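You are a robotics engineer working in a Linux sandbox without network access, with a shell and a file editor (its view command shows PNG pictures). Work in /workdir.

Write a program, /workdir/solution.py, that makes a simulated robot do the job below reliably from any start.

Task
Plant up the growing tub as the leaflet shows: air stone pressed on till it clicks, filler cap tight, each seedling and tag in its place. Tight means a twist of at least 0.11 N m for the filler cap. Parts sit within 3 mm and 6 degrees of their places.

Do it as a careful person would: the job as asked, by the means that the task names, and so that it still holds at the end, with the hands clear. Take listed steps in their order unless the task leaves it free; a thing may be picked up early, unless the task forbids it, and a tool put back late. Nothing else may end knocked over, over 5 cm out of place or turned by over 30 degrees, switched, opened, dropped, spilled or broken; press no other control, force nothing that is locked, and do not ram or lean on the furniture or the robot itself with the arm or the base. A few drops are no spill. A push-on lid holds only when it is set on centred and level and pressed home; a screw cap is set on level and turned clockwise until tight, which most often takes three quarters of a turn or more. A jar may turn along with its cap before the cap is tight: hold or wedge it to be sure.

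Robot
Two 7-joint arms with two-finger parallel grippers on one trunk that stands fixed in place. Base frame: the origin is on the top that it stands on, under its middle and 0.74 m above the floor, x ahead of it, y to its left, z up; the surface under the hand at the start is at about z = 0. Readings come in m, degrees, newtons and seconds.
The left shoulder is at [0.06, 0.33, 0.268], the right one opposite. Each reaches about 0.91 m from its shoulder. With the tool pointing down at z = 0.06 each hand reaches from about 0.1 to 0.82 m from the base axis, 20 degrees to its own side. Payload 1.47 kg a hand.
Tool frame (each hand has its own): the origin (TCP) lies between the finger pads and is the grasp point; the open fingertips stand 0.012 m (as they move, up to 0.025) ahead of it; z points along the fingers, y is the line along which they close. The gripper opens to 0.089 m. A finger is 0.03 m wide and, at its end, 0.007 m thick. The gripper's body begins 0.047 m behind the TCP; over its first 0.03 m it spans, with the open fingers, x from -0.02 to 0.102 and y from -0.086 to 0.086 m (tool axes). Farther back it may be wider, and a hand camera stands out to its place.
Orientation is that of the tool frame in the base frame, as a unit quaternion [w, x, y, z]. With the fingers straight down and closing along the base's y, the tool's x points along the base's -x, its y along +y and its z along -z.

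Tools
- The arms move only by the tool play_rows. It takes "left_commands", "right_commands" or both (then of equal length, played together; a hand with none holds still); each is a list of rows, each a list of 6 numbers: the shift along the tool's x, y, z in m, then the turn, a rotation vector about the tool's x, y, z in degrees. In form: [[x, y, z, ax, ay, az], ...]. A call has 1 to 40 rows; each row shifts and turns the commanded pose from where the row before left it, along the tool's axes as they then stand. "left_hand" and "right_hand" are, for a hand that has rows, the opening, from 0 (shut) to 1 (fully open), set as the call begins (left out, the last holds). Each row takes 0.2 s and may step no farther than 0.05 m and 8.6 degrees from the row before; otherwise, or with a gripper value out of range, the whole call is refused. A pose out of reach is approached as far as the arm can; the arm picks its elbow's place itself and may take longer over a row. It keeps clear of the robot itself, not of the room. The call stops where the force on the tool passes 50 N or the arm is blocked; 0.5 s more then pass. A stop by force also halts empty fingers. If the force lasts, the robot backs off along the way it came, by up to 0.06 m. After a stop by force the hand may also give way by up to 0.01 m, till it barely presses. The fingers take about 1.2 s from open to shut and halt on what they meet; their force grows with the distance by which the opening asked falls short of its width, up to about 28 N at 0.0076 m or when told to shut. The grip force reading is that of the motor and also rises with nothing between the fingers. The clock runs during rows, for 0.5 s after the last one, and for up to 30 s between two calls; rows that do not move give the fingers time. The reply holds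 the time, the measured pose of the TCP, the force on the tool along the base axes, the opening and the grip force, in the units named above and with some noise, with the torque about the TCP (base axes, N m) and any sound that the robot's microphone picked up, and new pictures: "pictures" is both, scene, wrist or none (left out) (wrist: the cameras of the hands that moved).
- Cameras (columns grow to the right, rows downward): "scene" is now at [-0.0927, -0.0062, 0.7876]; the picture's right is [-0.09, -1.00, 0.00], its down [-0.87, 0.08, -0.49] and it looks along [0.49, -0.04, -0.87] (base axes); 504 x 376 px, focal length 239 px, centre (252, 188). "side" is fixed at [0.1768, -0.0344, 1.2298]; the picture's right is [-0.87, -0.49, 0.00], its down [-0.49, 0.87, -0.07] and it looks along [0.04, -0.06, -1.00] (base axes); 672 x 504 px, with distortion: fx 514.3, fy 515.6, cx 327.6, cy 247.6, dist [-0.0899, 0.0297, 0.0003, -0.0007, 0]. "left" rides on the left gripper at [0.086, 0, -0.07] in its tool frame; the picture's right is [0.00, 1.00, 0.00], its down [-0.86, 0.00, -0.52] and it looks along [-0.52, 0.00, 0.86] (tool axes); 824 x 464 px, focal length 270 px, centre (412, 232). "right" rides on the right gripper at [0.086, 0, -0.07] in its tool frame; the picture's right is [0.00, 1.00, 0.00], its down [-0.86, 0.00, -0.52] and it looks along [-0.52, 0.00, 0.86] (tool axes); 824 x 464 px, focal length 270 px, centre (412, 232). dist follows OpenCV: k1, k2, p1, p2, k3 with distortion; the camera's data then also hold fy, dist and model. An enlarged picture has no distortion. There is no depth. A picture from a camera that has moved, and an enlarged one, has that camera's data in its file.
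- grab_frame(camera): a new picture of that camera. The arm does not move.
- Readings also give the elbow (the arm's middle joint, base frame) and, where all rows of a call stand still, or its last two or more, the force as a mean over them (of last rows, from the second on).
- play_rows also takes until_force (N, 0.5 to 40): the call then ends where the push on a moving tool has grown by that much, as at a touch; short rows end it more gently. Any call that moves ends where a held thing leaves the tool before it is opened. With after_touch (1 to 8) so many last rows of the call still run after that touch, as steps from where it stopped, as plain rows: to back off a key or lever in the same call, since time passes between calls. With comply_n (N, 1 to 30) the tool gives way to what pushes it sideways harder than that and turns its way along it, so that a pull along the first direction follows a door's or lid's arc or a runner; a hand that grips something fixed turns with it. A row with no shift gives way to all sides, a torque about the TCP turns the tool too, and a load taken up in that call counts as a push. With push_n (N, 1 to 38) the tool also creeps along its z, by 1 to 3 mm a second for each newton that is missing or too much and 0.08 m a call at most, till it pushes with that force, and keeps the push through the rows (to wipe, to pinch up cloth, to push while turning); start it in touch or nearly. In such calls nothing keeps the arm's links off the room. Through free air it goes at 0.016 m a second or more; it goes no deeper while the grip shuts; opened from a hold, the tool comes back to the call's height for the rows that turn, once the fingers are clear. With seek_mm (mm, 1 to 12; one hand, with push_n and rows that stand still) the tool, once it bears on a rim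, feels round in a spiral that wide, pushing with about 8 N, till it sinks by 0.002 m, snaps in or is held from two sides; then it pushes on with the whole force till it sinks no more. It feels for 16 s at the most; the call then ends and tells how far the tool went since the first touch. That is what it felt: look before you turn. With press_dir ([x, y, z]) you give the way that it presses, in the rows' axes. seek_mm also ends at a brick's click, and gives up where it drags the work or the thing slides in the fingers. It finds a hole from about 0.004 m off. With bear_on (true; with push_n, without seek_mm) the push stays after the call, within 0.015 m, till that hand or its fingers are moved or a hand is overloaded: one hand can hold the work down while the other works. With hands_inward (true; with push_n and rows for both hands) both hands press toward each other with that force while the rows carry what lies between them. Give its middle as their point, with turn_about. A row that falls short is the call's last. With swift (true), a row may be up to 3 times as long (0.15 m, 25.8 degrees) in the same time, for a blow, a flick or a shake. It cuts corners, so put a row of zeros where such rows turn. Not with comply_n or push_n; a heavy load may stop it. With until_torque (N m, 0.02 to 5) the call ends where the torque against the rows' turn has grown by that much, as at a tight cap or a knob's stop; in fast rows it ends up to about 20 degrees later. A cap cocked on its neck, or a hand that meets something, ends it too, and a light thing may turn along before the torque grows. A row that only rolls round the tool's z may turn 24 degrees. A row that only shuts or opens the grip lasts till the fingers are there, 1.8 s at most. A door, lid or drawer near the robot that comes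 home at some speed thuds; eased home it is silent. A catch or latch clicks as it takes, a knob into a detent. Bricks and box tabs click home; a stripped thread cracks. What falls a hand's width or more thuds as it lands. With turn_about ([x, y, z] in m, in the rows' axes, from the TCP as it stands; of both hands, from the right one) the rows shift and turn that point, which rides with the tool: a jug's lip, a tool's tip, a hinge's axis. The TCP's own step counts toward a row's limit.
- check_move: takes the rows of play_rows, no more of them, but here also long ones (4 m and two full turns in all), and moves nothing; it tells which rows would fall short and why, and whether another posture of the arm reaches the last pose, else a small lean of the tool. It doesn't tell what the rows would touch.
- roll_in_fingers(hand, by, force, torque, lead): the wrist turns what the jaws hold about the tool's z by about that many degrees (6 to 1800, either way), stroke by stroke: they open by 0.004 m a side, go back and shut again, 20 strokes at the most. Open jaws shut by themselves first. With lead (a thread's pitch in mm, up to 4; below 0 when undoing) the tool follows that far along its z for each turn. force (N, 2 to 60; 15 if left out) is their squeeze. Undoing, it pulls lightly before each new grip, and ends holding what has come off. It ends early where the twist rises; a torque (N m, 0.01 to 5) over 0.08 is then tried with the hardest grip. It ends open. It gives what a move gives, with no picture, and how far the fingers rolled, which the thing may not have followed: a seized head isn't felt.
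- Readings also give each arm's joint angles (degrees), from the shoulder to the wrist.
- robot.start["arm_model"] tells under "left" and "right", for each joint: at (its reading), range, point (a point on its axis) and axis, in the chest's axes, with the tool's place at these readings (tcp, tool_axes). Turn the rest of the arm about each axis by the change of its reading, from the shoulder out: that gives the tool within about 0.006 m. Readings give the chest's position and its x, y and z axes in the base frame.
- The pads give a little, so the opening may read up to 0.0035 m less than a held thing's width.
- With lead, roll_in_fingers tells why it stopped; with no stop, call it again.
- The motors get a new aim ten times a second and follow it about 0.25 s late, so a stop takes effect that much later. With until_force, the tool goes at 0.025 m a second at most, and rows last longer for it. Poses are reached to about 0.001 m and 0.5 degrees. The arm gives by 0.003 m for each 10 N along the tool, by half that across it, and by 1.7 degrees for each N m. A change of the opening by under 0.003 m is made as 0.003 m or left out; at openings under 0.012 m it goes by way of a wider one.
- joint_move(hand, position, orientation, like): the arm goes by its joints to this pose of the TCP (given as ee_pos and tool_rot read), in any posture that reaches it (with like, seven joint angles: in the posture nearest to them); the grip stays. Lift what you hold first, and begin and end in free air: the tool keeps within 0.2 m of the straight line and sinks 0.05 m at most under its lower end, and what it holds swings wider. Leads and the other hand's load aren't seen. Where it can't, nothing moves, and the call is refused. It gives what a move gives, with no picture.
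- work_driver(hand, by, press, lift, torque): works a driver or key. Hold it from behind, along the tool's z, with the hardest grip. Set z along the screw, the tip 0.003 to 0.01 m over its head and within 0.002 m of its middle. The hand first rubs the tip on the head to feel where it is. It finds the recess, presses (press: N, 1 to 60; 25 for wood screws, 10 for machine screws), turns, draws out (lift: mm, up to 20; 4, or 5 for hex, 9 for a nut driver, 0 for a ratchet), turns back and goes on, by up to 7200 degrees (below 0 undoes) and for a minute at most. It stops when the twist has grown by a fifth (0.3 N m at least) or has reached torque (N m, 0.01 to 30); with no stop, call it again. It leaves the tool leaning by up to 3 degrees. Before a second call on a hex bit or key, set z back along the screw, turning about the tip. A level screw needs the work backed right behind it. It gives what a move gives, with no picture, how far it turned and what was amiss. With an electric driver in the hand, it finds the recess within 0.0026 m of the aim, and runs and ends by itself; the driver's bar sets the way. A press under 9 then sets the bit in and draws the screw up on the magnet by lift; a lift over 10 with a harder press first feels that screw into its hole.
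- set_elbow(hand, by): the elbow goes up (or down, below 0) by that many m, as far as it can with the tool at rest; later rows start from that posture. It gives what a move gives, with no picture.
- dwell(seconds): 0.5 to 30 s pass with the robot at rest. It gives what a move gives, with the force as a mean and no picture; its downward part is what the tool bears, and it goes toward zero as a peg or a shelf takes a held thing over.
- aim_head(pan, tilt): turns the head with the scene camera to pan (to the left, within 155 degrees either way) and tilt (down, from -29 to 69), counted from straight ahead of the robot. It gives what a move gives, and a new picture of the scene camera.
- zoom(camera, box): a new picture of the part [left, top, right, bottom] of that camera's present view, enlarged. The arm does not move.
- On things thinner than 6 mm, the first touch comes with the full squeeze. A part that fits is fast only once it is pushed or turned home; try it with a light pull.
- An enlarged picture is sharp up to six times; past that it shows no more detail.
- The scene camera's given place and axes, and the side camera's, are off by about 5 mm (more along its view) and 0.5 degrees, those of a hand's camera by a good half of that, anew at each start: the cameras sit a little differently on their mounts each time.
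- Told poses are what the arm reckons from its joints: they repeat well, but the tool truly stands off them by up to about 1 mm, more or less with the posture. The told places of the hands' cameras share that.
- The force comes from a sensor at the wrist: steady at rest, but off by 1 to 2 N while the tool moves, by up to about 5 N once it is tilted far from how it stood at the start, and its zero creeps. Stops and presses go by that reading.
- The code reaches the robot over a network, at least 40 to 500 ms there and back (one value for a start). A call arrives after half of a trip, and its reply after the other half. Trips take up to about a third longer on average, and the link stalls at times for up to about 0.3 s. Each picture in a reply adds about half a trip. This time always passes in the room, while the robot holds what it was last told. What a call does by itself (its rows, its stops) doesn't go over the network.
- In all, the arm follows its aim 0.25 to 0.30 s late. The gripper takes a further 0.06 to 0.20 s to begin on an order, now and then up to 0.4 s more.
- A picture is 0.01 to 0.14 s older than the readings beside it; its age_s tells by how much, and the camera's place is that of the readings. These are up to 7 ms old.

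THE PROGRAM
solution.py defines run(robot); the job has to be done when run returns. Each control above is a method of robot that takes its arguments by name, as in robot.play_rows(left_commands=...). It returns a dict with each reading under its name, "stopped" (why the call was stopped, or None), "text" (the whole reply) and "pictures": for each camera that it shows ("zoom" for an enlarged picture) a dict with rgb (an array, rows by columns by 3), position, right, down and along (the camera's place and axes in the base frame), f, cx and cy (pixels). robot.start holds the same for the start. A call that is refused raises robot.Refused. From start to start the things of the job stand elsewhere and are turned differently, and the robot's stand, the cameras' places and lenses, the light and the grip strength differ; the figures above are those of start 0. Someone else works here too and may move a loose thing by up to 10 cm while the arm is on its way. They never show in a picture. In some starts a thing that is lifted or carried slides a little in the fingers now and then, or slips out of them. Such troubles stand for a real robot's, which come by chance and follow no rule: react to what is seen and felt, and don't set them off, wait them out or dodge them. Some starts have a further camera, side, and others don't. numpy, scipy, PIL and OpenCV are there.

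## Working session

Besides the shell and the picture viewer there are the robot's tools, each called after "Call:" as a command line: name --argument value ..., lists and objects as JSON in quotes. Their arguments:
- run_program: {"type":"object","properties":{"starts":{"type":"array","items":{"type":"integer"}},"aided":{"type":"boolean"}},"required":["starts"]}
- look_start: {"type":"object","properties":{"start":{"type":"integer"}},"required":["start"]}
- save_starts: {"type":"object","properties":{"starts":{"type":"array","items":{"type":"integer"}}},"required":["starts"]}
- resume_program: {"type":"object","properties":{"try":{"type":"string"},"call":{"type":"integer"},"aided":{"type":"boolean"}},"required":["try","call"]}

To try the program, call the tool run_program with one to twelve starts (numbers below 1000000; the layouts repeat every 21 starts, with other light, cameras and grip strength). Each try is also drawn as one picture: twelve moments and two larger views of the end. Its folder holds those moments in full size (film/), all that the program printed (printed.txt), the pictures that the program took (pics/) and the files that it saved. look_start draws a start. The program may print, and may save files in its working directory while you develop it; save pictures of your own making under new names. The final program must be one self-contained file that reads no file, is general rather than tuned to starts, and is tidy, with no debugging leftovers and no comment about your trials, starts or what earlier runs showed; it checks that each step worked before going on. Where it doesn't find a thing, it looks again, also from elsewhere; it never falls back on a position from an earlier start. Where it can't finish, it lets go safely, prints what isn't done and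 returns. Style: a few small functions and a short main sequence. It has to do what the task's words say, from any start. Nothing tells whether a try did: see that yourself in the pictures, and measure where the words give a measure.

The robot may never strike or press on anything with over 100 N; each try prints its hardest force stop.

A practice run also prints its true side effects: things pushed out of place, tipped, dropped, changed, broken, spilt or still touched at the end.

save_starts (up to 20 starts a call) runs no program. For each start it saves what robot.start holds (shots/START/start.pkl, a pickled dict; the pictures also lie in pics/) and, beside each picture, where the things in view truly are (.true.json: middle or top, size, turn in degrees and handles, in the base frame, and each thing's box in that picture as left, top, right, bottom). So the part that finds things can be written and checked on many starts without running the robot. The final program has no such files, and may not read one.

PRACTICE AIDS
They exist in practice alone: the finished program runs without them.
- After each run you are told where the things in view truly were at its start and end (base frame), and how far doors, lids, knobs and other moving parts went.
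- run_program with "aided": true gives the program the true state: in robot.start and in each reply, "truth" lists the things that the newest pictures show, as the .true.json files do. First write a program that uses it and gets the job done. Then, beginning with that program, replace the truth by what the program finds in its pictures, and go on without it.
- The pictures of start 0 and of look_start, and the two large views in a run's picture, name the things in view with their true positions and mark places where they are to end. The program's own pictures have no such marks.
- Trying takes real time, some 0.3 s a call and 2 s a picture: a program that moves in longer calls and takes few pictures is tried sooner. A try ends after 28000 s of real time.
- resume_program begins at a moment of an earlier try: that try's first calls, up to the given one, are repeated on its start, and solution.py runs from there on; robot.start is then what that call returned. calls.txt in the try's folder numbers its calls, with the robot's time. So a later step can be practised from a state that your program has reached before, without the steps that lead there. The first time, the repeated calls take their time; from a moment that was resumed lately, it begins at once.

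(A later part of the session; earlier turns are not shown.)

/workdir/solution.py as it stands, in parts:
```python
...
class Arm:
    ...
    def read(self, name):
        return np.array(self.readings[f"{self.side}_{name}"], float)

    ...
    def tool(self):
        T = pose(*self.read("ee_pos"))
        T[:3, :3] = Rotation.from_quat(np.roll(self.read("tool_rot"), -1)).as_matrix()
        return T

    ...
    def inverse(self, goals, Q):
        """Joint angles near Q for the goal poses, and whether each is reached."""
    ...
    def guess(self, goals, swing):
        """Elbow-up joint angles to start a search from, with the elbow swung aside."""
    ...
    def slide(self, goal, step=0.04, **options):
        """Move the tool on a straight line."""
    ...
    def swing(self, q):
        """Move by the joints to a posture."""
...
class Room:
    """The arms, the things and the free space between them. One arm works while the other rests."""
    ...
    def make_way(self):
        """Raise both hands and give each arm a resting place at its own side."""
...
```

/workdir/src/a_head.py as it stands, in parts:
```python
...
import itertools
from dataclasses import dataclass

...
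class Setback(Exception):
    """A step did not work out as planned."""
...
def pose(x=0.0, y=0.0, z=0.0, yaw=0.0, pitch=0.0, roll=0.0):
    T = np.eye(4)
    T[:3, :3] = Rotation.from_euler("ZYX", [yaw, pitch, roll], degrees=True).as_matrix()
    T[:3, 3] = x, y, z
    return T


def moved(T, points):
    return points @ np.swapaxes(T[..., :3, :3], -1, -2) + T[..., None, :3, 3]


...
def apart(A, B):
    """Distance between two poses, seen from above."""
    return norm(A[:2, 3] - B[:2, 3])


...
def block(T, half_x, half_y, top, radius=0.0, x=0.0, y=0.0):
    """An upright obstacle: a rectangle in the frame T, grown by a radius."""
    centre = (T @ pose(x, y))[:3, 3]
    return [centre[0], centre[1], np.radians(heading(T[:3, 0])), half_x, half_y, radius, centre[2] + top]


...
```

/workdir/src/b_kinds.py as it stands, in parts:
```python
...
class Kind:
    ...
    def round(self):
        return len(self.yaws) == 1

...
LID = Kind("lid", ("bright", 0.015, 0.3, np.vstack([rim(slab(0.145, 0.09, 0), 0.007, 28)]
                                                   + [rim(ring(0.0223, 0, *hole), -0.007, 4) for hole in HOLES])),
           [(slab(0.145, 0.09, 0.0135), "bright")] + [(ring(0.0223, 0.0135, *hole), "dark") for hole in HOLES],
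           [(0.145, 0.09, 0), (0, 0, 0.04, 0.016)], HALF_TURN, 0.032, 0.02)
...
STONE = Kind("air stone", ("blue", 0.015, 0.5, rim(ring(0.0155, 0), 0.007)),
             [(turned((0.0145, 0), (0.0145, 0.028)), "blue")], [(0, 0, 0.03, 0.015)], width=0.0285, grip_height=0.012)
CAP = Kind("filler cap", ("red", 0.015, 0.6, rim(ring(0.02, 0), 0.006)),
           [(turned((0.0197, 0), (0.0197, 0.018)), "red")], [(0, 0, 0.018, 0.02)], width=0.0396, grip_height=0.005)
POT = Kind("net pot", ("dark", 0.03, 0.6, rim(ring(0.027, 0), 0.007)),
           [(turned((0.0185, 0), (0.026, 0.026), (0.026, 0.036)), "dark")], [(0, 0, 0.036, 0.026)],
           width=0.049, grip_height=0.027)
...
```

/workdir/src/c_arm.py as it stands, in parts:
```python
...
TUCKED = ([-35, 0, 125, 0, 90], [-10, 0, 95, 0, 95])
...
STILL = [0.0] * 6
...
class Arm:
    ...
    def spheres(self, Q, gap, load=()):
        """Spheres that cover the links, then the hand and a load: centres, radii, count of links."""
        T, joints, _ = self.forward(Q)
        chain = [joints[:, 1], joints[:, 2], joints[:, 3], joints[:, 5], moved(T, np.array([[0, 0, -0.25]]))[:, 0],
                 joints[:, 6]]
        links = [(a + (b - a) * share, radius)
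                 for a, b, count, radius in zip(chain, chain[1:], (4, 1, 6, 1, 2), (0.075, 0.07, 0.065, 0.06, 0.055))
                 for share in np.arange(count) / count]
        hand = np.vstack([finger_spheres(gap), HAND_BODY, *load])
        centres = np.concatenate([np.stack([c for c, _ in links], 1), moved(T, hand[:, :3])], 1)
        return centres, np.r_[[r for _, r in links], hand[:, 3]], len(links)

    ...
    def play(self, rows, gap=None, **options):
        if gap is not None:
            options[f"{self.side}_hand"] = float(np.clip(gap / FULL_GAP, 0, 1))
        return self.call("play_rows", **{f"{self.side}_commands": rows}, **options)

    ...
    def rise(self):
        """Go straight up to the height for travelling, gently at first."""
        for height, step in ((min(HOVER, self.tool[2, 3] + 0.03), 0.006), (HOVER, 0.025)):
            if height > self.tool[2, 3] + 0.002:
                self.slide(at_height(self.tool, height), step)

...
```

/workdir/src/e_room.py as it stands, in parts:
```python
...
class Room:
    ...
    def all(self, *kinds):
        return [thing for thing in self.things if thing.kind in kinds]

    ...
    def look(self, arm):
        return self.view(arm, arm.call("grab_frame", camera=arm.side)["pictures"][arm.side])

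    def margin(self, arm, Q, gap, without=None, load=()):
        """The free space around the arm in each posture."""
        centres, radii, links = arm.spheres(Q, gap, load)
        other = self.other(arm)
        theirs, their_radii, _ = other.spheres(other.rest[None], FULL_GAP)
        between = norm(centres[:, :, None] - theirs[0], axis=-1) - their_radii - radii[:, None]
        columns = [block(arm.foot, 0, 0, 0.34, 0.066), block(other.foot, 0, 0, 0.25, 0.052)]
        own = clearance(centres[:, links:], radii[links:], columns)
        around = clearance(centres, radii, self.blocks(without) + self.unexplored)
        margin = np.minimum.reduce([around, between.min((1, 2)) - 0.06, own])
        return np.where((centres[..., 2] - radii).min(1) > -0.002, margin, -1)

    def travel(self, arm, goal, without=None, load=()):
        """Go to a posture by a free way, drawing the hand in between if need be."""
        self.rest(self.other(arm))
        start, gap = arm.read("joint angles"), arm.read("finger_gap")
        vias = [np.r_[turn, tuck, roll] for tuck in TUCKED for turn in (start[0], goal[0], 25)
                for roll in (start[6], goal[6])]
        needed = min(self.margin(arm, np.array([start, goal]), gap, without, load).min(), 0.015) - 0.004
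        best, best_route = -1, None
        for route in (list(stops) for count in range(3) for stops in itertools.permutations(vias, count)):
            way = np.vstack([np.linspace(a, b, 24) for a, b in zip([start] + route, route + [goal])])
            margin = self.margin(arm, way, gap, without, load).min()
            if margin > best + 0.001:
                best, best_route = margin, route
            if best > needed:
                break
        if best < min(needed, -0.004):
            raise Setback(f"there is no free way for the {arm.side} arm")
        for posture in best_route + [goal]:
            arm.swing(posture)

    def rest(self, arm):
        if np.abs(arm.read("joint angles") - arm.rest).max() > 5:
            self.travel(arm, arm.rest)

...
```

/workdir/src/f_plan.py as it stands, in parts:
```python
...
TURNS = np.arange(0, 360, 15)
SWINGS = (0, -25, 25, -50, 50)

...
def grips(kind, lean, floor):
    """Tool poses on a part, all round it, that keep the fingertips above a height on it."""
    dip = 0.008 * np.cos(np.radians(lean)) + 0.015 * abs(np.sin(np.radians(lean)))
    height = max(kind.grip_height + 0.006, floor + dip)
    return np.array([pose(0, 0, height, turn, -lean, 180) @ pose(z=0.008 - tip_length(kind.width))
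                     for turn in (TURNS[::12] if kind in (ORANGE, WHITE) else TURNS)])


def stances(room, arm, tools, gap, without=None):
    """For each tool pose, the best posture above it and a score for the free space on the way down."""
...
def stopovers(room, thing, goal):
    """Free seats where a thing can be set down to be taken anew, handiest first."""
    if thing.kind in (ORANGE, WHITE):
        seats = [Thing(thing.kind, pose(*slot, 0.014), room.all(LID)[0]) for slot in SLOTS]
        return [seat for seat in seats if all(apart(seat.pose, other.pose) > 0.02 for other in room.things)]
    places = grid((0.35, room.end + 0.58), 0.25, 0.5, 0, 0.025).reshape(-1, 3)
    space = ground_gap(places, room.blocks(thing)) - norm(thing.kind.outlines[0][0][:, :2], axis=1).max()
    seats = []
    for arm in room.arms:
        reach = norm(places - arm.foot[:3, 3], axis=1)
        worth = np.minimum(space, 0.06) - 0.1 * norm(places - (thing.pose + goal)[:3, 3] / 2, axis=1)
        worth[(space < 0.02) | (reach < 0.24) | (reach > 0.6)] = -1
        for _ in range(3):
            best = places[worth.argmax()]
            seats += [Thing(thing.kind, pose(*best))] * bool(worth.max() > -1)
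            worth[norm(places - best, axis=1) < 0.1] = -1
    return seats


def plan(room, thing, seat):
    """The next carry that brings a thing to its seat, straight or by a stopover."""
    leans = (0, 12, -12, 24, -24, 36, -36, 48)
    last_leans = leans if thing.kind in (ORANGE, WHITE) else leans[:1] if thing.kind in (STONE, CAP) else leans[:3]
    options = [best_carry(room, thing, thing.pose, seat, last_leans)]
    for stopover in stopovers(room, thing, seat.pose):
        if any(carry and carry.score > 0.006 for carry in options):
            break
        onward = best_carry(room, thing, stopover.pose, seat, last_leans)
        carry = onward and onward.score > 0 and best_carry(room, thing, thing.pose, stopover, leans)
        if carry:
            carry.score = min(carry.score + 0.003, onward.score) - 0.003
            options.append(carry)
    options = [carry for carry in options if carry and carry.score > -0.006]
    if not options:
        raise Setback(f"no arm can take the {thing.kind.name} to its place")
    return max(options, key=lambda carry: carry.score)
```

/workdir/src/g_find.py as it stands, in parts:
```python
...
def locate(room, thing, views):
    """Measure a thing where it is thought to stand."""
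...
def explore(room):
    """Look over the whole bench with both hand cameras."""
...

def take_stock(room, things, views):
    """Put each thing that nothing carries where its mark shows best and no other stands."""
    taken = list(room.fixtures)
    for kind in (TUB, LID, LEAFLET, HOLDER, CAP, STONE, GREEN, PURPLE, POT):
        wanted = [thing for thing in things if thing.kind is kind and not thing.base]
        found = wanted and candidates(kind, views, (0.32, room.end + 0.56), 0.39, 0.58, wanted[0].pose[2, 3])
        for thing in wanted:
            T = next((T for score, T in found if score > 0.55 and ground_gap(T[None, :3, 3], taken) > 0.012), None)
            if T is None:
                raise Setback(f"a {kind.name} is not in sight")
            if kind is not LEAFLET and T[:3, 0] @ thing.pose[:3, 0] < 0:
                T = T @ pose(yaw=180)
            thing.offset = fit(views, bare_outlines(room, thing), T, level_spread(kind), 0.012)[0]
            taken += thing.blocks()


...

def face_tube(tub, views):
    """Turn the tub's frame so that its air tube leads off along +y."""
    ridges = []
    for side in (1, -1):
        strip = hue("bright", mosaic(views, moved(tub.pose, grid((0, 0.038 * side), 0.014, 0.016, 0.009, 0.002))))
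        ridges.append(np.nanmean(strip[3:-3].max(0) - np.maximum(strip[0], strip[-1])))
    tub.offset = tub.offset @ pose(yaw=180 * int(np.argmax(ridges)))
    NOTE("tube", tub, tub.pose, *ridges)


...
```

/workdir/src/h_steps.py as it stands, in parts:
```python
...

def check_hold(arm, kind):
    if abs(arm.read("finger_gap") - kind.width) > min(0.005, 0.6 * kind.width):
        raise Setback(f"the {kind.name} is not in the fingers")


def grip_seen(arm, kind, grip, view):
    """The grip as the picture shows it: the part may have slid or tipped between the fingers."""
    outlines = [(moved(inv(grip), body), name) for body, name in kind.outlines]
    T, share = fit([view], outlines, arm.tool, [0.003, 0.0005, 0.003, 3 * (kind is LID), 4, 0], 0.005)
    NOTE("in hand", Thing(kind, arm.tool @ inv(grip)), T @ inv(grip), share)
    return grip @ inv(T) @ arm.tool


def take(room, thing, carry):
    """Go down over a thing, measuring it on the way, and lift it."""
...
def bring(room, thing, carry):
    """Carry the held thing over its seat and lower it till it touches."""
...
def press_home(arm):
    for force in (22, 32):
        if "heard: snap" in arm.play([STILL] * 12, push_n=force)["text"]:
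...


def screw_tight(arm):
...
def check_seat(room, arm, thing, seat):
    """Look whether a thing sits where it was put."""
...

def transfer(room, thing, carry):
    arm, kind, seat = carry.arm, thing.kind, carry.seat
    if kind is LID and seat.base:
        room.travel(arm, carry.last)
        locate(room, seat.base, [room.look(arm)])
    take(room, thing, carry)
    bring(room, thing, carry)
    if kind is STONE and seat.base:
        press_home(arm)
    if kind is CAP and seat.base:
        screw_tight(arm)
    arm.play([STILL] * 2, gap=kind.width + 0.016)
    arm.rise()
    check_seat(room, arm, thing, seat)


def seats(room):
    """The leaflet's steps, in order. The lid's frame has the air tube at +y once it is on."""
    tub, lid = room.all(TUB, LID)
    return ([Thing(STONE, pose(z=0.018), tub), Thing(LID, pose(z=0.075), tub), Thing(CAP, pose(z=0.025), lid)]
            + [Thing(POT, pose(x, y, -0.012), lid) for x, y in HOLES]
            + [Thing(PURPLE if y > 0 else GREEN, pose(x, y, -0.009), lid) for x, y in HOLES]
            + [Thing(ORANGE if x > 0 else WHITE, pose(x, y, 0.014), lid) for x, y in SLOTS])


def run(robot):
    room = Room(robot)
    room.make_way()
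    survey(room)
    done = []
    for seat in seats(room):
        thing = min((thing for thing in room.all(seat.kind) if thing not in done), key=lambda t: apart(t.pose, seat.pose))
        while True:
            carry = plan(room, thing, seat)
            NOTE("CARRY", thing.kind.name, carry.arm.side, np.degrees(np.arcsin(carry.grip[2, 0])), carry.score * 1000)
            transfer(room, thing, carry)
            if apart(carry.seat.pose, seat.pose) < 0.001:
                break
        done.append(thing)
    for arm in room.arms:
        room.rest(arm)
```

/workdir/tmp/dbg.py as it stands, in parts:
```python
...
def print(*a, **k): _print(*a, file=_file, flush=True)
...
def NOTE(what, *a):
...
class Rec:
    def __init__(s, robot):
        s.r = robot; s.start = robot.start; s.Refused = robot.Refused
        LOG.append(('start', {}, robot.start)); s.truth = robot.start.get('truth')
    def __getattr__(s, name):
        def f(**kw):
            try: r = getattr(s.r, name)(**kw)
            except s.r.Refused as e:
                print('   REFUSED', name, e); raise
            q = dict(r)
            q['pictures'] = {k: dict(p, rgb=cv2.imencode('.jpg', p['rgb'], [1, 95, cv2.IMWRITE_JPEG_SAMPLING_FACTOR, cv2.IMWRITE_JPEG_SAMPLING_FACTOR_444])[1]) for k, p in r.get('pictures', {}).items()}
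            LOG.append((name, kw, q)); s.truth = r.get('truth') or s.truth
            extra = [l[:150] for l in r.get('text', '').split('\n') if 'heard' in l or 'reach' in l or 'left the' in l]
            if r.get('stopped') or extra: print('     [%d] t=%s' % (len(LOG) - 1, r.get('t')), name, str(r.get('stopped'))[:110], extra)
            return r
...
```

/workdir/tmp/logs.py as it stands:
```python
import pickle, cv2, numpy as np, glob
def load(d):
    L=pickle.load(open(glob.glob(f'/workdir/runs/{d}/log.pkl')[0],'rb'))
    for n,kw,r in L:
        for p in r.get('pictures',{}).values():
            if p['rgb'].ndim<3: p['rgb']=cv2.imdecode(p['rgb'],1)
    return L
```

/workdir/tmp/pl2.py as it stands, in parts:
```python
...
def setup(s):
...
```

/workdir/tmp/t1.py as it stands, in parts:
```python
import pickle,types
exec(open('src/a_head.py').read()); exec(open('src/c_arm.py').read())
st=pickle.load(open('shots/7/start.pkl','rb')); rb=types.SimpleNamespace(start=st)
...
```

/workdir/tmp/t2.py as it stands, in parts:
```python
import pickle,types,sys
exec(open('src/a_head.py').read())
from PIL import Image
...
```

```bash
cd /workdir/tmp; cat > pl3.py <<'E'
from pl2 import *
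import sv
for s,kind in ((4,POT),(6,POT),(10,CAP),(7,STONE)):
    rb,room=setup(s)
    th=min(room.all(kind),key=lambda t:min(apart(a.foot,t.pose) for a in room.arms)); print(s,th.pose[:2,3].round(3),[a.rest.round().tolist() for a in room.arms])
    for arm in room.arms:
      for sw in ((0,-25,25,-50,50),(-75,75),(-100,100)):
        sv.SWINGS=sw; out=f'  {arm.side} {sw[-1]}'; best=(-1,)
        for lean in (-48,-36,-24,0,24,36,48,60):
            H=grips(th.kind,lean,.005); Q,sc=stances(room,arm,th.pose@H,th.kind.width+.027,th); i=sc.argmax()
            out+=f' | {lean}: {sc[i]*1e3:.0f}' if sc[i]>-.5 else ''
            if sc[i]>best[0]: best=(sc[i],Q[i].round().astype(int).tolist())
        print(out,best[1:])
E
python3 pl3.py
```

```text
4 [ 0.065 -0.221] [[-50.0, -33.0, 0.0, 120.0, 0.0, 73.0, 0.0], [-10.0, -33.0, -0.0, 120.0, -0.0, 73.0, -0.0]]
  left 50 | -48: -31 | -36: -33 | -24: -39 | 0: -80 | 24: -68 | 36: -58 | 48: -41 | 60: -38 ([94, -6, -3, 145, 9, -7, 172],)
  left 75 | -48: -34 | -36: -34 | -24: -42 | 0: -83 | 24: -71 | 36: -61 | 48: -45 | 60: -35 ([94, -6, -3, 145, 9, -7, 172],)
  left 100 | -48: -35 | -36: -35 | -24: -43 | 0: -84 | 24: -72 | 36: -62 | 48: -46 | 60: -39 ([94, -6, -3, 145, 9, -7, 172],)
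  right 50 | -48: 10 | -36: -37 | -24: -86 | 24: -96 | 36: -44 | 48: -16 | 60: -55 ([43, -32, 23, 145, 11, 114, -3],)
  right 75 | -48: 9 | -36: -17 | -24: -66 | 24: -86 | 36: -30 | 48: -16 | 60: -16 ([32, -35, 32, 144, 12, 115, -8],)
  right 100 | -48: 8 | -36: -12 | -24: -61 | 24: -81 | 36: -14 | 48: -23 | 60: -17 ([28, -37, 36, 144, 13, 116, -11],)
6 [ 0.055 -0.202] [[-50.0, -33.0, -0.0, 120.0, -0.0, 73.0, -0.0], [-10.0, -33.0, 0.0, 120.0, -0.0, 73.0, -0.0]]
  left 50 | -48: -14 | -36: -15 | -24: -17 | 0: -62 | 24: -57 | 36: -46 | 48: -27 | 60: -24 ([87, -10, 2, 148, -9, -7, -172],)
  left 75 | -48: -16 | -36: -17 | -24: -18 | 0: -89 | 24: -64 | 36: -50 | 48: -31 | 60: -25 ([102, -9, -20, 144, -53, -5, -135],)
  left 100 | -48: -17 | -36: -18 | -24: -19 | 0: -90 | 24: -65 | 36: -51 | 48: -32 | 60: -26 ([107, -9, -26, 143, -58, -4, -130],)
  right 50 | -48: 7 | -36: -35 | -24: -81 | 24: -86 | 36: -52 | 48: -15 | 60: -15 ([47, -28, 30, 141, 10, 113, -7],)
  right 75 | -48: 5 | -36: -21 | -24: -69 | 24: -95 | 36: -31 | 48: -14 | 60: -15 ([37, -32, 39, 140, 11, 114, -13],)
  right 100 | -48: 4 | -36: -13 | -24: -62 | 24: -94 | 36: -19 | 48: -16 | 60: -17 ([33, -34, 42, 140, 12, 114, -15],)
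10 [0.122 0.229] [[-50.0, -33.0, -0.0, 120.0, 0.0, 73.0, 0.0], [-30.0, -33.0, -0.0, 120.0, -0.0, 73.0, -0.0]]
  left 50 | -36: -5 | -24: -6 | 24: -11 | 36: -0 | 48: 5 | 60: 6 ([66, -49, -53, 152, 8, 105, -127],)
  left 75 | -36: -8 | -24: 1 | 24: -3 | 36: -3 | 48: 3 | 60: 5 ([78, -65, -63, 152, 0, 104, -110],)
  left 100 | -36: -8 | -24: -0 | 24: -4 | 36: -4 | 48: 2 | 60: 4 ([75, -61, -61, 152, 3, 104, -115],)
  right 50 | -36: -24 | -24: -26 | 0: -72 | 24: -69 | 36: -57 | 48: -40 | 60: -32 ([92, 0, -15, 123, 43, 36, 107],)
  right 75 | -36: -27 | -24: -29 | 0: -75 | 24: -72 | 36: -60 | 48: -43 | 60: -35 ([29, 1, 49, 123, 42, 36, 107],)
  right 100 | -36: -28 | -24: -30 | 0: -76 | 24: -73 | 36: -61 | 48: -44 | 60: -36 ([24, 1, 54, 123, 42, 36, 107],)
7 [ 0.062 -0.14 ] [[-50.0, -33.0, -0.0, 120.0, 0.0, 73.0, -0.0], [-50.0, -33.0, -0.0, 120.0, 0.0, 73.0, -0.0]]
  left 50 | -36: -2 | -24: 5 | 0: -64 | 24: -37 | 36: -29 | 48: -13 | 60: -10 ([71, -12, 11, 131, 29, 49, 110],)
  left 75 | -36: -5 | -24: 5 | 0: -67 | 24: -38 | 36: -32 | 48: -17 | 60: -13 ([42, -19, 39, 134, 37, 47, 119],)
  left 100 | -36: -6 | -24: 7 | 0: -68 | 24: -41 | 36: -33 | 48: -18 | 60: -14 ([39, -20, 42, 134, 39, 48, 118],)
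  right 50 | -36: 11 | -24: 12 | 24: 9 | 36: 10 | 48: 10 | 60: 10 ([88, -37, -7, 144, 5, 95, 22],)
  right 75 | -36: 9 | -24: 9 | 24: 8 | 36: 8 | 48: 8 | 60: 8 ([42, -42, 28, 143, 19, 100, -1],)
  right 100 | -36: 8 | -24: 8 | 24: 7 | 36: 7 | 48: 7 | 60: 7 ([39, -43, 30, 143, 20, 101, -3],)
```

```bash
cd /workdir/tmp; python3 - <<'E'
from PIL import Image
import glob
fs=[sorted(glob.glob('../runs/011_start4/film/*'))[4],'../runs/011_start4/pics/000_scene.png',sorted(glob.glob('../runs/011_start4/pics/*right.png'))[-1],'../runs/011_start4/pics/000_right.png']
ims=[Image.open(f).convert('RGB') for f in fs]; print([i.size for i in ims])
W=Image.new('RGB',(1500,900))
for im,p in zip(ims,((0,0),(824,0),(0,440),(750,440))): im.thumbnail((750,440)); W.paste(im,p)
W.save('m.png')
E
```

```text
[(640, 400), (504, 376), (824, 464), (824, 464)]
```

View /workdir/tmp/m.png

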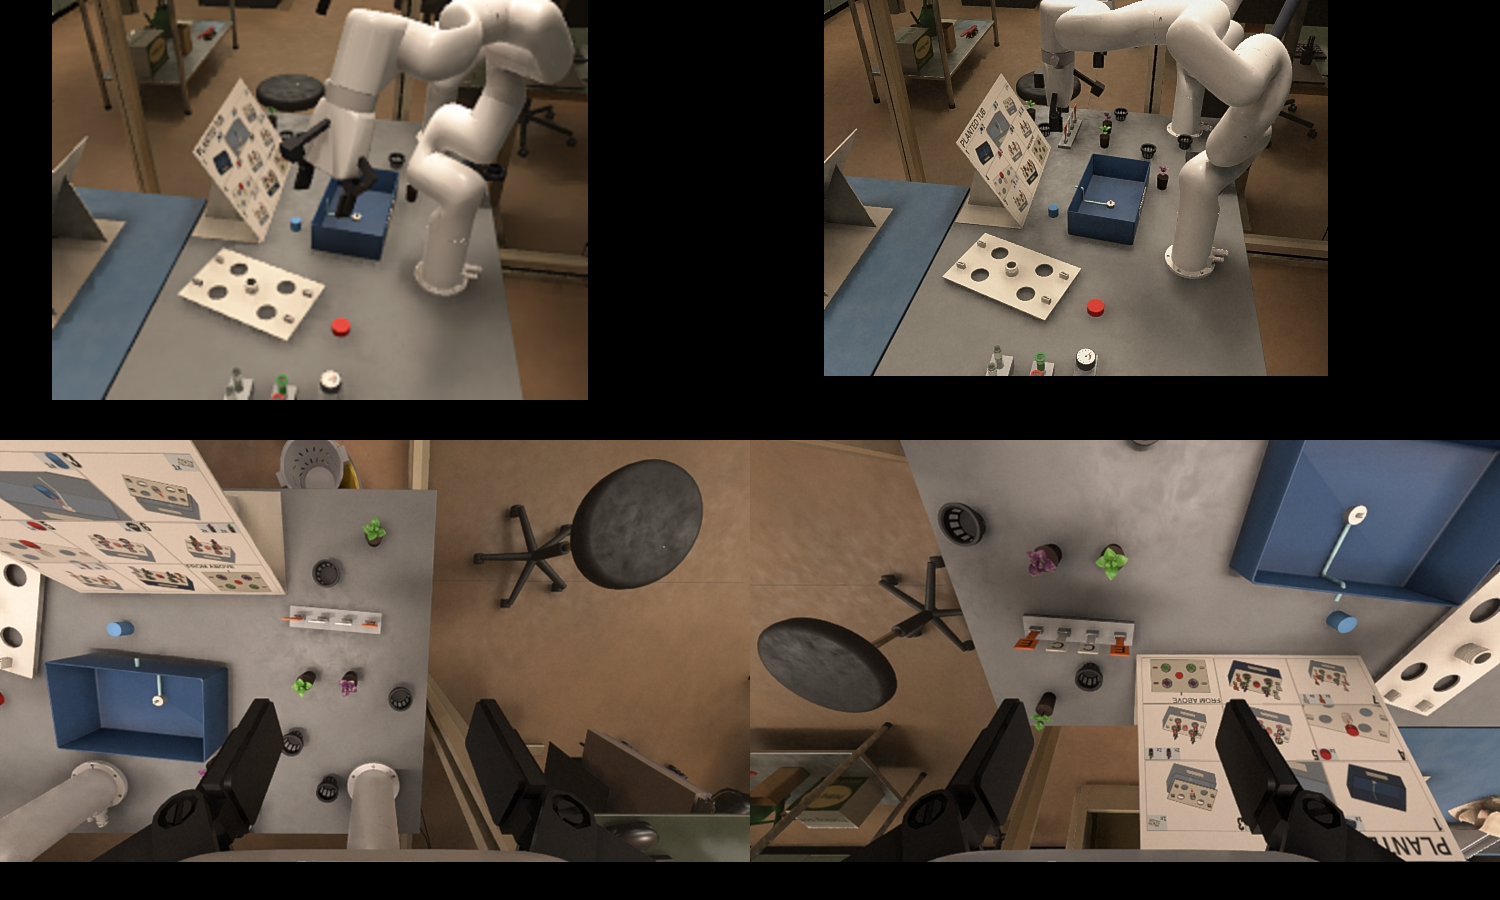

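```bash
cd /workdir && cat > tmp/t3.py <<'E'

def run(robot):
    room=Room(robot); room.make_way(); room.unexplored=[]; left,right=room.arms
    H=pose(.48,-.38,.36,0,0,180)[None]; Q,ok=right.inverse(H,right.guess(H,0)); right.swing(Q[0])
    right.slide(pose(.48,-.56,.36,0,0,180),.01,until_force=4); print(room.end,right.tool[:3,3],right.read('contact_force'))
    right.slide(H[0])
    H=pose(.1,-.02,.27,85,24,180)[None]; Q,ok=right.inverse(H,right.guess(H,0)); right.swing(Q[0]); 
    for y in (-.06,-.1,-.14,-.17,-.2,-.22):
        right.slide(pose(.08,y,.2,85,24,180),.004); print(right.tool[:3,3].round(3),right.read('elbow'),right.read('joint angles'))
E
cat src/*.py tmp/t3.py tmp/dbg.py > solution.py
```

```text
(no output)
```

Call:
run_program --starts '[4]' --aided true

```text
start 4: the program ran to its end; ended at 35 s after 14 calls; force stops 0; side effects: none; picture: runs/016_start4/film.png
truly, at the start (base frame, m): growing tub middle [0.288, 0.142, 0.043], turned -96.0 degrees; tub lid middle [0.494, 0.447, 0.02], turned -19.0 degrees; net pot middle [0.549, -0.236, 0.018], turned -111.0 degrees; green basil seedling middle [0.332, -0.187, 0.039], turned -87.0 degrees; control tag middle [0.457, -0.273, 0.046], turned -94.0 degrees; net pot middle [0.183, -0.147, 0.018], turned 15.0 degrees; green basil seedling middle [0.618, -0.328, 0.039], turned 73.0 degrees; experiment tag middle [0.464, -0.178, 0.046], turned -94.0 degrees; net pot middle [0.063, -0.223, 0.018], turned -167.0 degrees; purple basil seedling middle [0.135, 0.023, 0.039], turned 82.0 degrees; control tag middle [0.46, -0.225, 0.046], turned -94.0 degrees; net pot middle [0.292, -0.387, 0.018], turned 107.0 degrees; purple basil seedling middle [0.332, -0.279,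 0.039], turned -125.0 degrees; experiment tag middle [0.453, -0.321, 0.046], turned -94.0 degrees; air stone middle [0.438, 0.196, 0.015], turned -171.0 degrees; filler cap middle [0.279, 0.524, 0.009], turned -128.0 degrees
truly, at the end (base frame, m): growing tub middle [0.288, 0.142, 0.043], turned -96.0 degrees; tub lid middle [0.494, 0.447, 0.02], turned -19.0 degrees; net pot middle [0.549, -0.236, 0.018], turned -111.0 degrees; green basil seedling middle [0.332, -0.187, 0.039], turned -87.0 degrees; control tag middle [0.457, -0.273, 0.046], turned -94.0 degrees; net pot middle [0.183, -0.147, 0.018], turned 15.0 degrees; green basil seedling middle [0.618, -0.328, 0.039], turned 73.0 degrees; experiment tag middle [0.464, -0.178, 0.046], turned -94.0 degrees; net pot middle [0.063, -0.223, 0.018], turned -167.0 degrees; purple basil seedling middle [0.135, 0.023, 0.039], turned 82.0 degrees; control tag middle [0.46, -0.225, 0.046], turned -94.0 degrees; net pot middle [0.292, -0.387, 0.018], turned 107.0 degrees; purple basil seedling middle [0.332, -0.279, 0.039], turned -125.0 degrees; experiment tag middle [0.453, -0.321, 0.046], turned -94.0 degrees; air stone middle [0.438, 0.196, 0.015], turned -171.0 degrees; filler cap middle [0.279, 0.524, 0.009], turned -128.0 degrees
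calls 15 t 35.2 real 68
```

```bash
cd /workdir && cat runs/016_start4/notes.txt
```

```text
     [6] t=15.3 play_rows stopped in row 7 (right hand): the force on the tool changed by as much as was asked; the commanded pose now l []
-0.45199999999999957 [ 0.4798 -0.4345  0.3609] [-1.2  1.9  0.4]
[ 0.08  -0.059  0.201] [ 0.0501 -0.361   0.5638] [ 80.3 -16.4   5.  136.8   1.3  83.6  -0.9]
[ 0.08  -0.099  0.2  ] [ 0.042  -0.403   0.5559] [ 79.7 -24.7   4.8 143.9   1.6  84.7  -1.6]
     [11] t=30.7 play_rows stopped in row 9 (right hand): the arm was blocked (forearm on something outside); the commanded pose is now t []
[ 0.079 -0.126  0.199] [ 0.023  -0.4301  0.5461] [ 74.3 -30.9   9.2 148.3   3.3  86.2  -4.5]
     [12] t=33.1 play_rows stopped in row 9 (right hand): the arm was blocked (forearm on something outside); the commanded pose is now t []
[ 0.079 -0.154  0.199] [ 0.0161 -0.4582  0.533 ] [ 74.4 -37.1   8.7 152.4   3.3  88.7  -5.6]
     [13] t=34.2 play_rows stopped in row 3 (right hand): the arm was blocked (forearm on something outside); the commanded pose is now t []
[ 0.078 -0.156  0.198] [ 0.0161 -0.4582  0.533 ] [ 74.5 -37.1   8.8 152.6   3.2  88.8  -5.7]
     [14] t=35.2 play_rows stopped in row 2 (right hand): the arm was blocked (forearm on something outside); the commanded pose is now t []
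[ 0.078 -0.157  0.198] [ 0.016  -0.4591  0.5329] [ 74.5 -37.1   8.9 152.7   3.2  89.   -5.8]
```

```bash
cd /workdir && cat > tmp/ed.py <<'E'
def sub(f,a,b):
    f='/workdir/'+f; t=open(f).read(); assert a in t,(f,a); open(f,'w').write(t.replace(a,b))
def cut(f,a,b,new):
    f='/workdir/'+f; t=open(f).read(); i=t.index(a); j=t.index(b,i+1) if b else len(t); open(f,'w').write(t[:i]+new+t[j:])
E
cd tmp; python3 - <<'E'
from ed import *
sub('src/e_room.py','block(arm.foot, 0, 0, 0.34, 0.066)','block(arm.foot, 0, 0, 0.34, 0.056)')
sub('src/c_arm.py','(0.075, 0.07, 0.065, 0.06, 0.055)','(0.072, 0.064, 0.062, 0.06, 0.055)')
sub('src/f_plan.py','leans = (0, 12, -12, 24, -24, 36, -36, 48)','leans = (0, 12, -12, 24, -24, 36, -36, -42, 48, 58)')
sub('src/f_plan.py','SWINGS = (0, -25, 25, -50, 50)','SWINGS = (0, -25, 25, -50, 50, -85, 85)')
sub('tmp/pl3.py','(-48,-36,-24,0,24,36,48,60)','(-42,-36,-24,36,42,48,58)')
sub('tmp/pl3.py','(-75,75),(-100,100)','(-85,85)')
sub('tmp/pl3.py','for arm in room.arms:\n      for sw','for arm in [min(room.arms,key=lambda a:apart(a.foot,th.pose))]:\n      for sw')
E
python3 pl3.py;  export OMP_NUM_THREADS=1 OPENBLAS_NUM_THREADS=1; (python3 pl2.py 4 7 10 > a.txt 2>&1 &  python3 pl2.py 6 14 15 > b.txt 2>&1; wait); cat a.txt b.txt | sed 's/ 1[0-4]\]/]/g; s/ [a-z]*\[[lr]\] / . /g;s/ [a-z]*\[[lr]\] / . /g'
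```

```text
4 [ 0.065 -0.221] [[-50.0, -33.0, 0.0, 120.0, 0.0, 73.0, 0.0], [-10.0, -33.0, -0.0, 120.0, -0.0, 73.0, -0.0]]
  right 50 | -42: -8 | -36: -31 | -24: -80 | 36: -38 | 42: -17 | 48: -14 | 58: -56 ([46, -38, 20, 147, 11, 112, -3],)
  right 85 | -42: 9 | -36: -11 | -24: -58 | 36: -17 | 42: -16 | 48: -14 | 58: -17 ([34, -41, 30, 146, 13, 114, -10],)
6 [ 0.055 -0.202] [[-50.0, -33.0, -0.0, 120.0, -0.0, 73.0, -0.0], [-10.0, -33.0, 0.0, 120.0, -0.0, 73.0, -0.0]]
  right 50 | -42: -6 | -36: -29 | -24: -75 | 36: -46 | 42: -24 | 48: -15 | 58: -15 ([50, -34, 27, 143, 10, 111, -8],)
  right 85 | -42: 6 | -36: -12 | -24: -60 | 36: -19 | 42: -13 | 48: -12 | 58: -15 ([36, -39, 23, 146, 18, 112, 4],)
10 [0.122 0.229] [[-50.0, -33.0, -0.0, 120.0, 0.0, 73.0, 0.0], [-30.0, -33.0, -0.0, 120.0, -0.0, 73.0, -0.0]]
  left 50 | -42: -4 | -36: -5 | -24: -6 | 36: 6 | 42: 10 | 48: 10 | 58: 9 ([63, -58, -44, 154, 4, 103, -120],)
  left 85 | -42: -7 | -36: -8 | -24: 0 | 36: 5 | 42: 8 | 48: 8 | 58: 7 ([75, -73, -47, 155, -4, 102, -104],)
7 [ 0.062 -0.14 ] [[-50.0, -33.0, -0.0, 120.0, 0.0, 73.0, -0.0], [-50.0, -33.0, -0.0, 120.0, 0.0, 73.0, -0.0]]
  right 50 | -42: 11 | -36: 11 | -24: 12 | 36: 10 | 42: 10 | 48: 10 | 58: 10 ([88, -37, -7, 144, 5, 95, 22],)
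  right 85 | -42: 8 | -36: 8 | -24: 9 | 36: 8 | 42: 8 | 48: 8 | 58: 8 ([40, -43, 29, 143, 19, 101, -2],)
4: air[l 9] . . . net[r-42 6][l] . . pur[l12] . . . . . . whi[r36 9] 43 8s
7: air[r-24 4][l 7] . . net[r12] . net[r-12 7] . pur[r12] . pur[r-12 8] . . . whi[r12] . 40 14s
10: air[r 9] . fil[l-42 9][l] net[r-42 4][l] . . net[r24 7][l] . . . . . . . . 47 28s
6: air[l-36][r] . fil[l-24 9][l] . . . net[r-42 -2][r] pur[r12 7] . pur[r-12 9] . . . . . 47 27s
14: . . fil[r-24 9][l] . . . . pur[r24 4][l] gre[r-12] . gre[r-12 8] . . . . 44 24s
15: air[r-12][r] . . . net[r-12 9] . net[r-24 7]FAIL there is no free way for the right arm[array([ 57.,  -7.,  -0., 121.,   0.,  66.,   7.]), array([-85., -52., -13., 152.,   6.,  96.,  43.]), array([ 71.,  52.,   2.,  34.,  -9., 116., -20.])] . gre[r-12 9] . gre[r24 7][l] . . . . 45 25s
```

```bash
cd /workdir/tmp; python3 - <<'E'
from ed import *
sub('src/e_room.py','''for tuck in TUCKED for turn in (start[0], goal[0], 25)
                for roll in (start[6], goal[6])]''','''for tuck in (*TUCKED, start[1:6], goal[1:6])
                for turn in (start[0], goal[0], 25) for roll in (start[6], goal[6])]''')
sub('src/f_plan.py','''    seats = []
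    for arm in room.arms:''','''    seats = []
    for arm in sorted(room.arms, key=lambda arm: apart(arm.foot, thing.pose)):''')
sub('src/h_steps.py','''    return grip @ inv(T) @ arm.tool''','''    return grip''')
sub('src/h_steps.py','''(moved(inv(grip), body), name) for body, name in kind.outlines]''','''(moved(inv(grip), body), None) for body, name in kind.outlines]''')
sub('src/h_steps.py','''def check_hold(arm, kind):
    if abs(arm.read("finger_gap") - kind.width) > min(0.005, 0.6 * kind.width):
''','''def holds(arm, kind):
    return abs(arm.read("finger_gap") - kind.width) < min(0.005, 0.6 * kind.width)


def check_hold(arm, kind):
    if not holds(arm, kind):
''')
cut('src/h_steps.py','def transfer','def seats','''def release(arm):
    arm.play([STILL] * 2, gap=arm.read("finger_gap") + 0.016)
    arm.rise()


def transfer(room, thing, carry):
    """Carry out one carry; if the thing will not go in, put it back where it was."""
    arm, kind, seat = carry.arm, thing.kind, carry.seat
    if kind is LID and seat.base:
        room.travel(arm, carry.last)
        locate(room, seat.base, [room.look(arm)])
    take(room, thing, carry)
    try:
        bring(room, thing, carry)
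        if kind is STONE and seat.base:
            press_home(arm)
    except Setback:
        if holds(arm, kind):
            arm.rise()
            bring(room, thing, replace(carry, last=carry.first, seat=replace(thing)))
        raise
    if kind is CAP and seat.base:
        screw_tight(arm)
        arm.rise()
    else:
        release(arm)
    check_seat(room, arm, thing, seat)


def regroup(room):
    """Let go, and find everything anew."""
    for arm in room.arms:
        if arm.tool[2, 3] < 0.35:
            release(arm)
    take_stock(room, room.things, explore(room))


def fill(room, seat, done):
    for _ in range(4):
        try:
            spare = [thing for thing in room.all(seat.kind) if thing not in done]
            thing = min(spare, key=lambda thing: apart(thing.pose, seat.pose))
            carry = plan(room, thing, seat)
            NOTE("CARRY", thing.kind.name, carry.arm.side, np.degrees(np.arcsin(carry.grip[2, 0])), carry.score * 1000)
            transfer(room, thing, carry)
            if apart(carry.seat.pose, seat.pose) < 0.001:
                return done.append(thing)
        except Setback as setback:
            print("SETBACK", setback)
            regroup(room)
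            for t in REC.seen.values():
                if t["tilt"] > 5: print("   TILTED", t)
    raise Setback(f"the {seat.kind.name} is not in its place")


''')
cut('src/h_steps.py','        thing = min((thing for','    for arm in room.arms:\n        room.rest','        fill(room, seat, done)\n')
sub('src/a_head.py','import dataclass','import dataclass, replace')
sub('src/g_find.py','''    take_stock(room, things, views)
    face_tube''','''    face_tube''')
sub('tmp/dbg.py',"s.truth = r.get('truth') or s.truth","s.truth = r.get('truth') or s.truth; s.seen.update({(t['name'], round(t['centre'][0], 2), round(t['centre'][1], 2)): t for t in r.get('truth', [])})")
sub('tmp/dbg.py',"s.r = robot;","s.seen = {}; s.r = robot;")
sub('tmp/dbg.py',"print('   REFUSED', name, e)","print('   REFUSED', name, e, kw.get('like'))")
sub('tmp/dbg.py',"str(r.get('stopped'))[:110], extra)","str(r.get('stopped')).split(': ', 1)[-1][:45], [e for e in extra if e[:7] != 'stopped'])")
E
python3 pl2.py 15 | sed 's/ 1[0-4]\]/]/g; s/ [a-z]*\[[lr]\] / . /g;s/ [a-z]*\[[lr]\] / . /g'; sh build.sh
```

```text
15: air[r-12][r] . . . net[r-12 9] . net[r-36][r] . gre[r-12 9] . gre[r24 7][l] . . . . 52 22s
sh: build.sh: No such file or directory
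```

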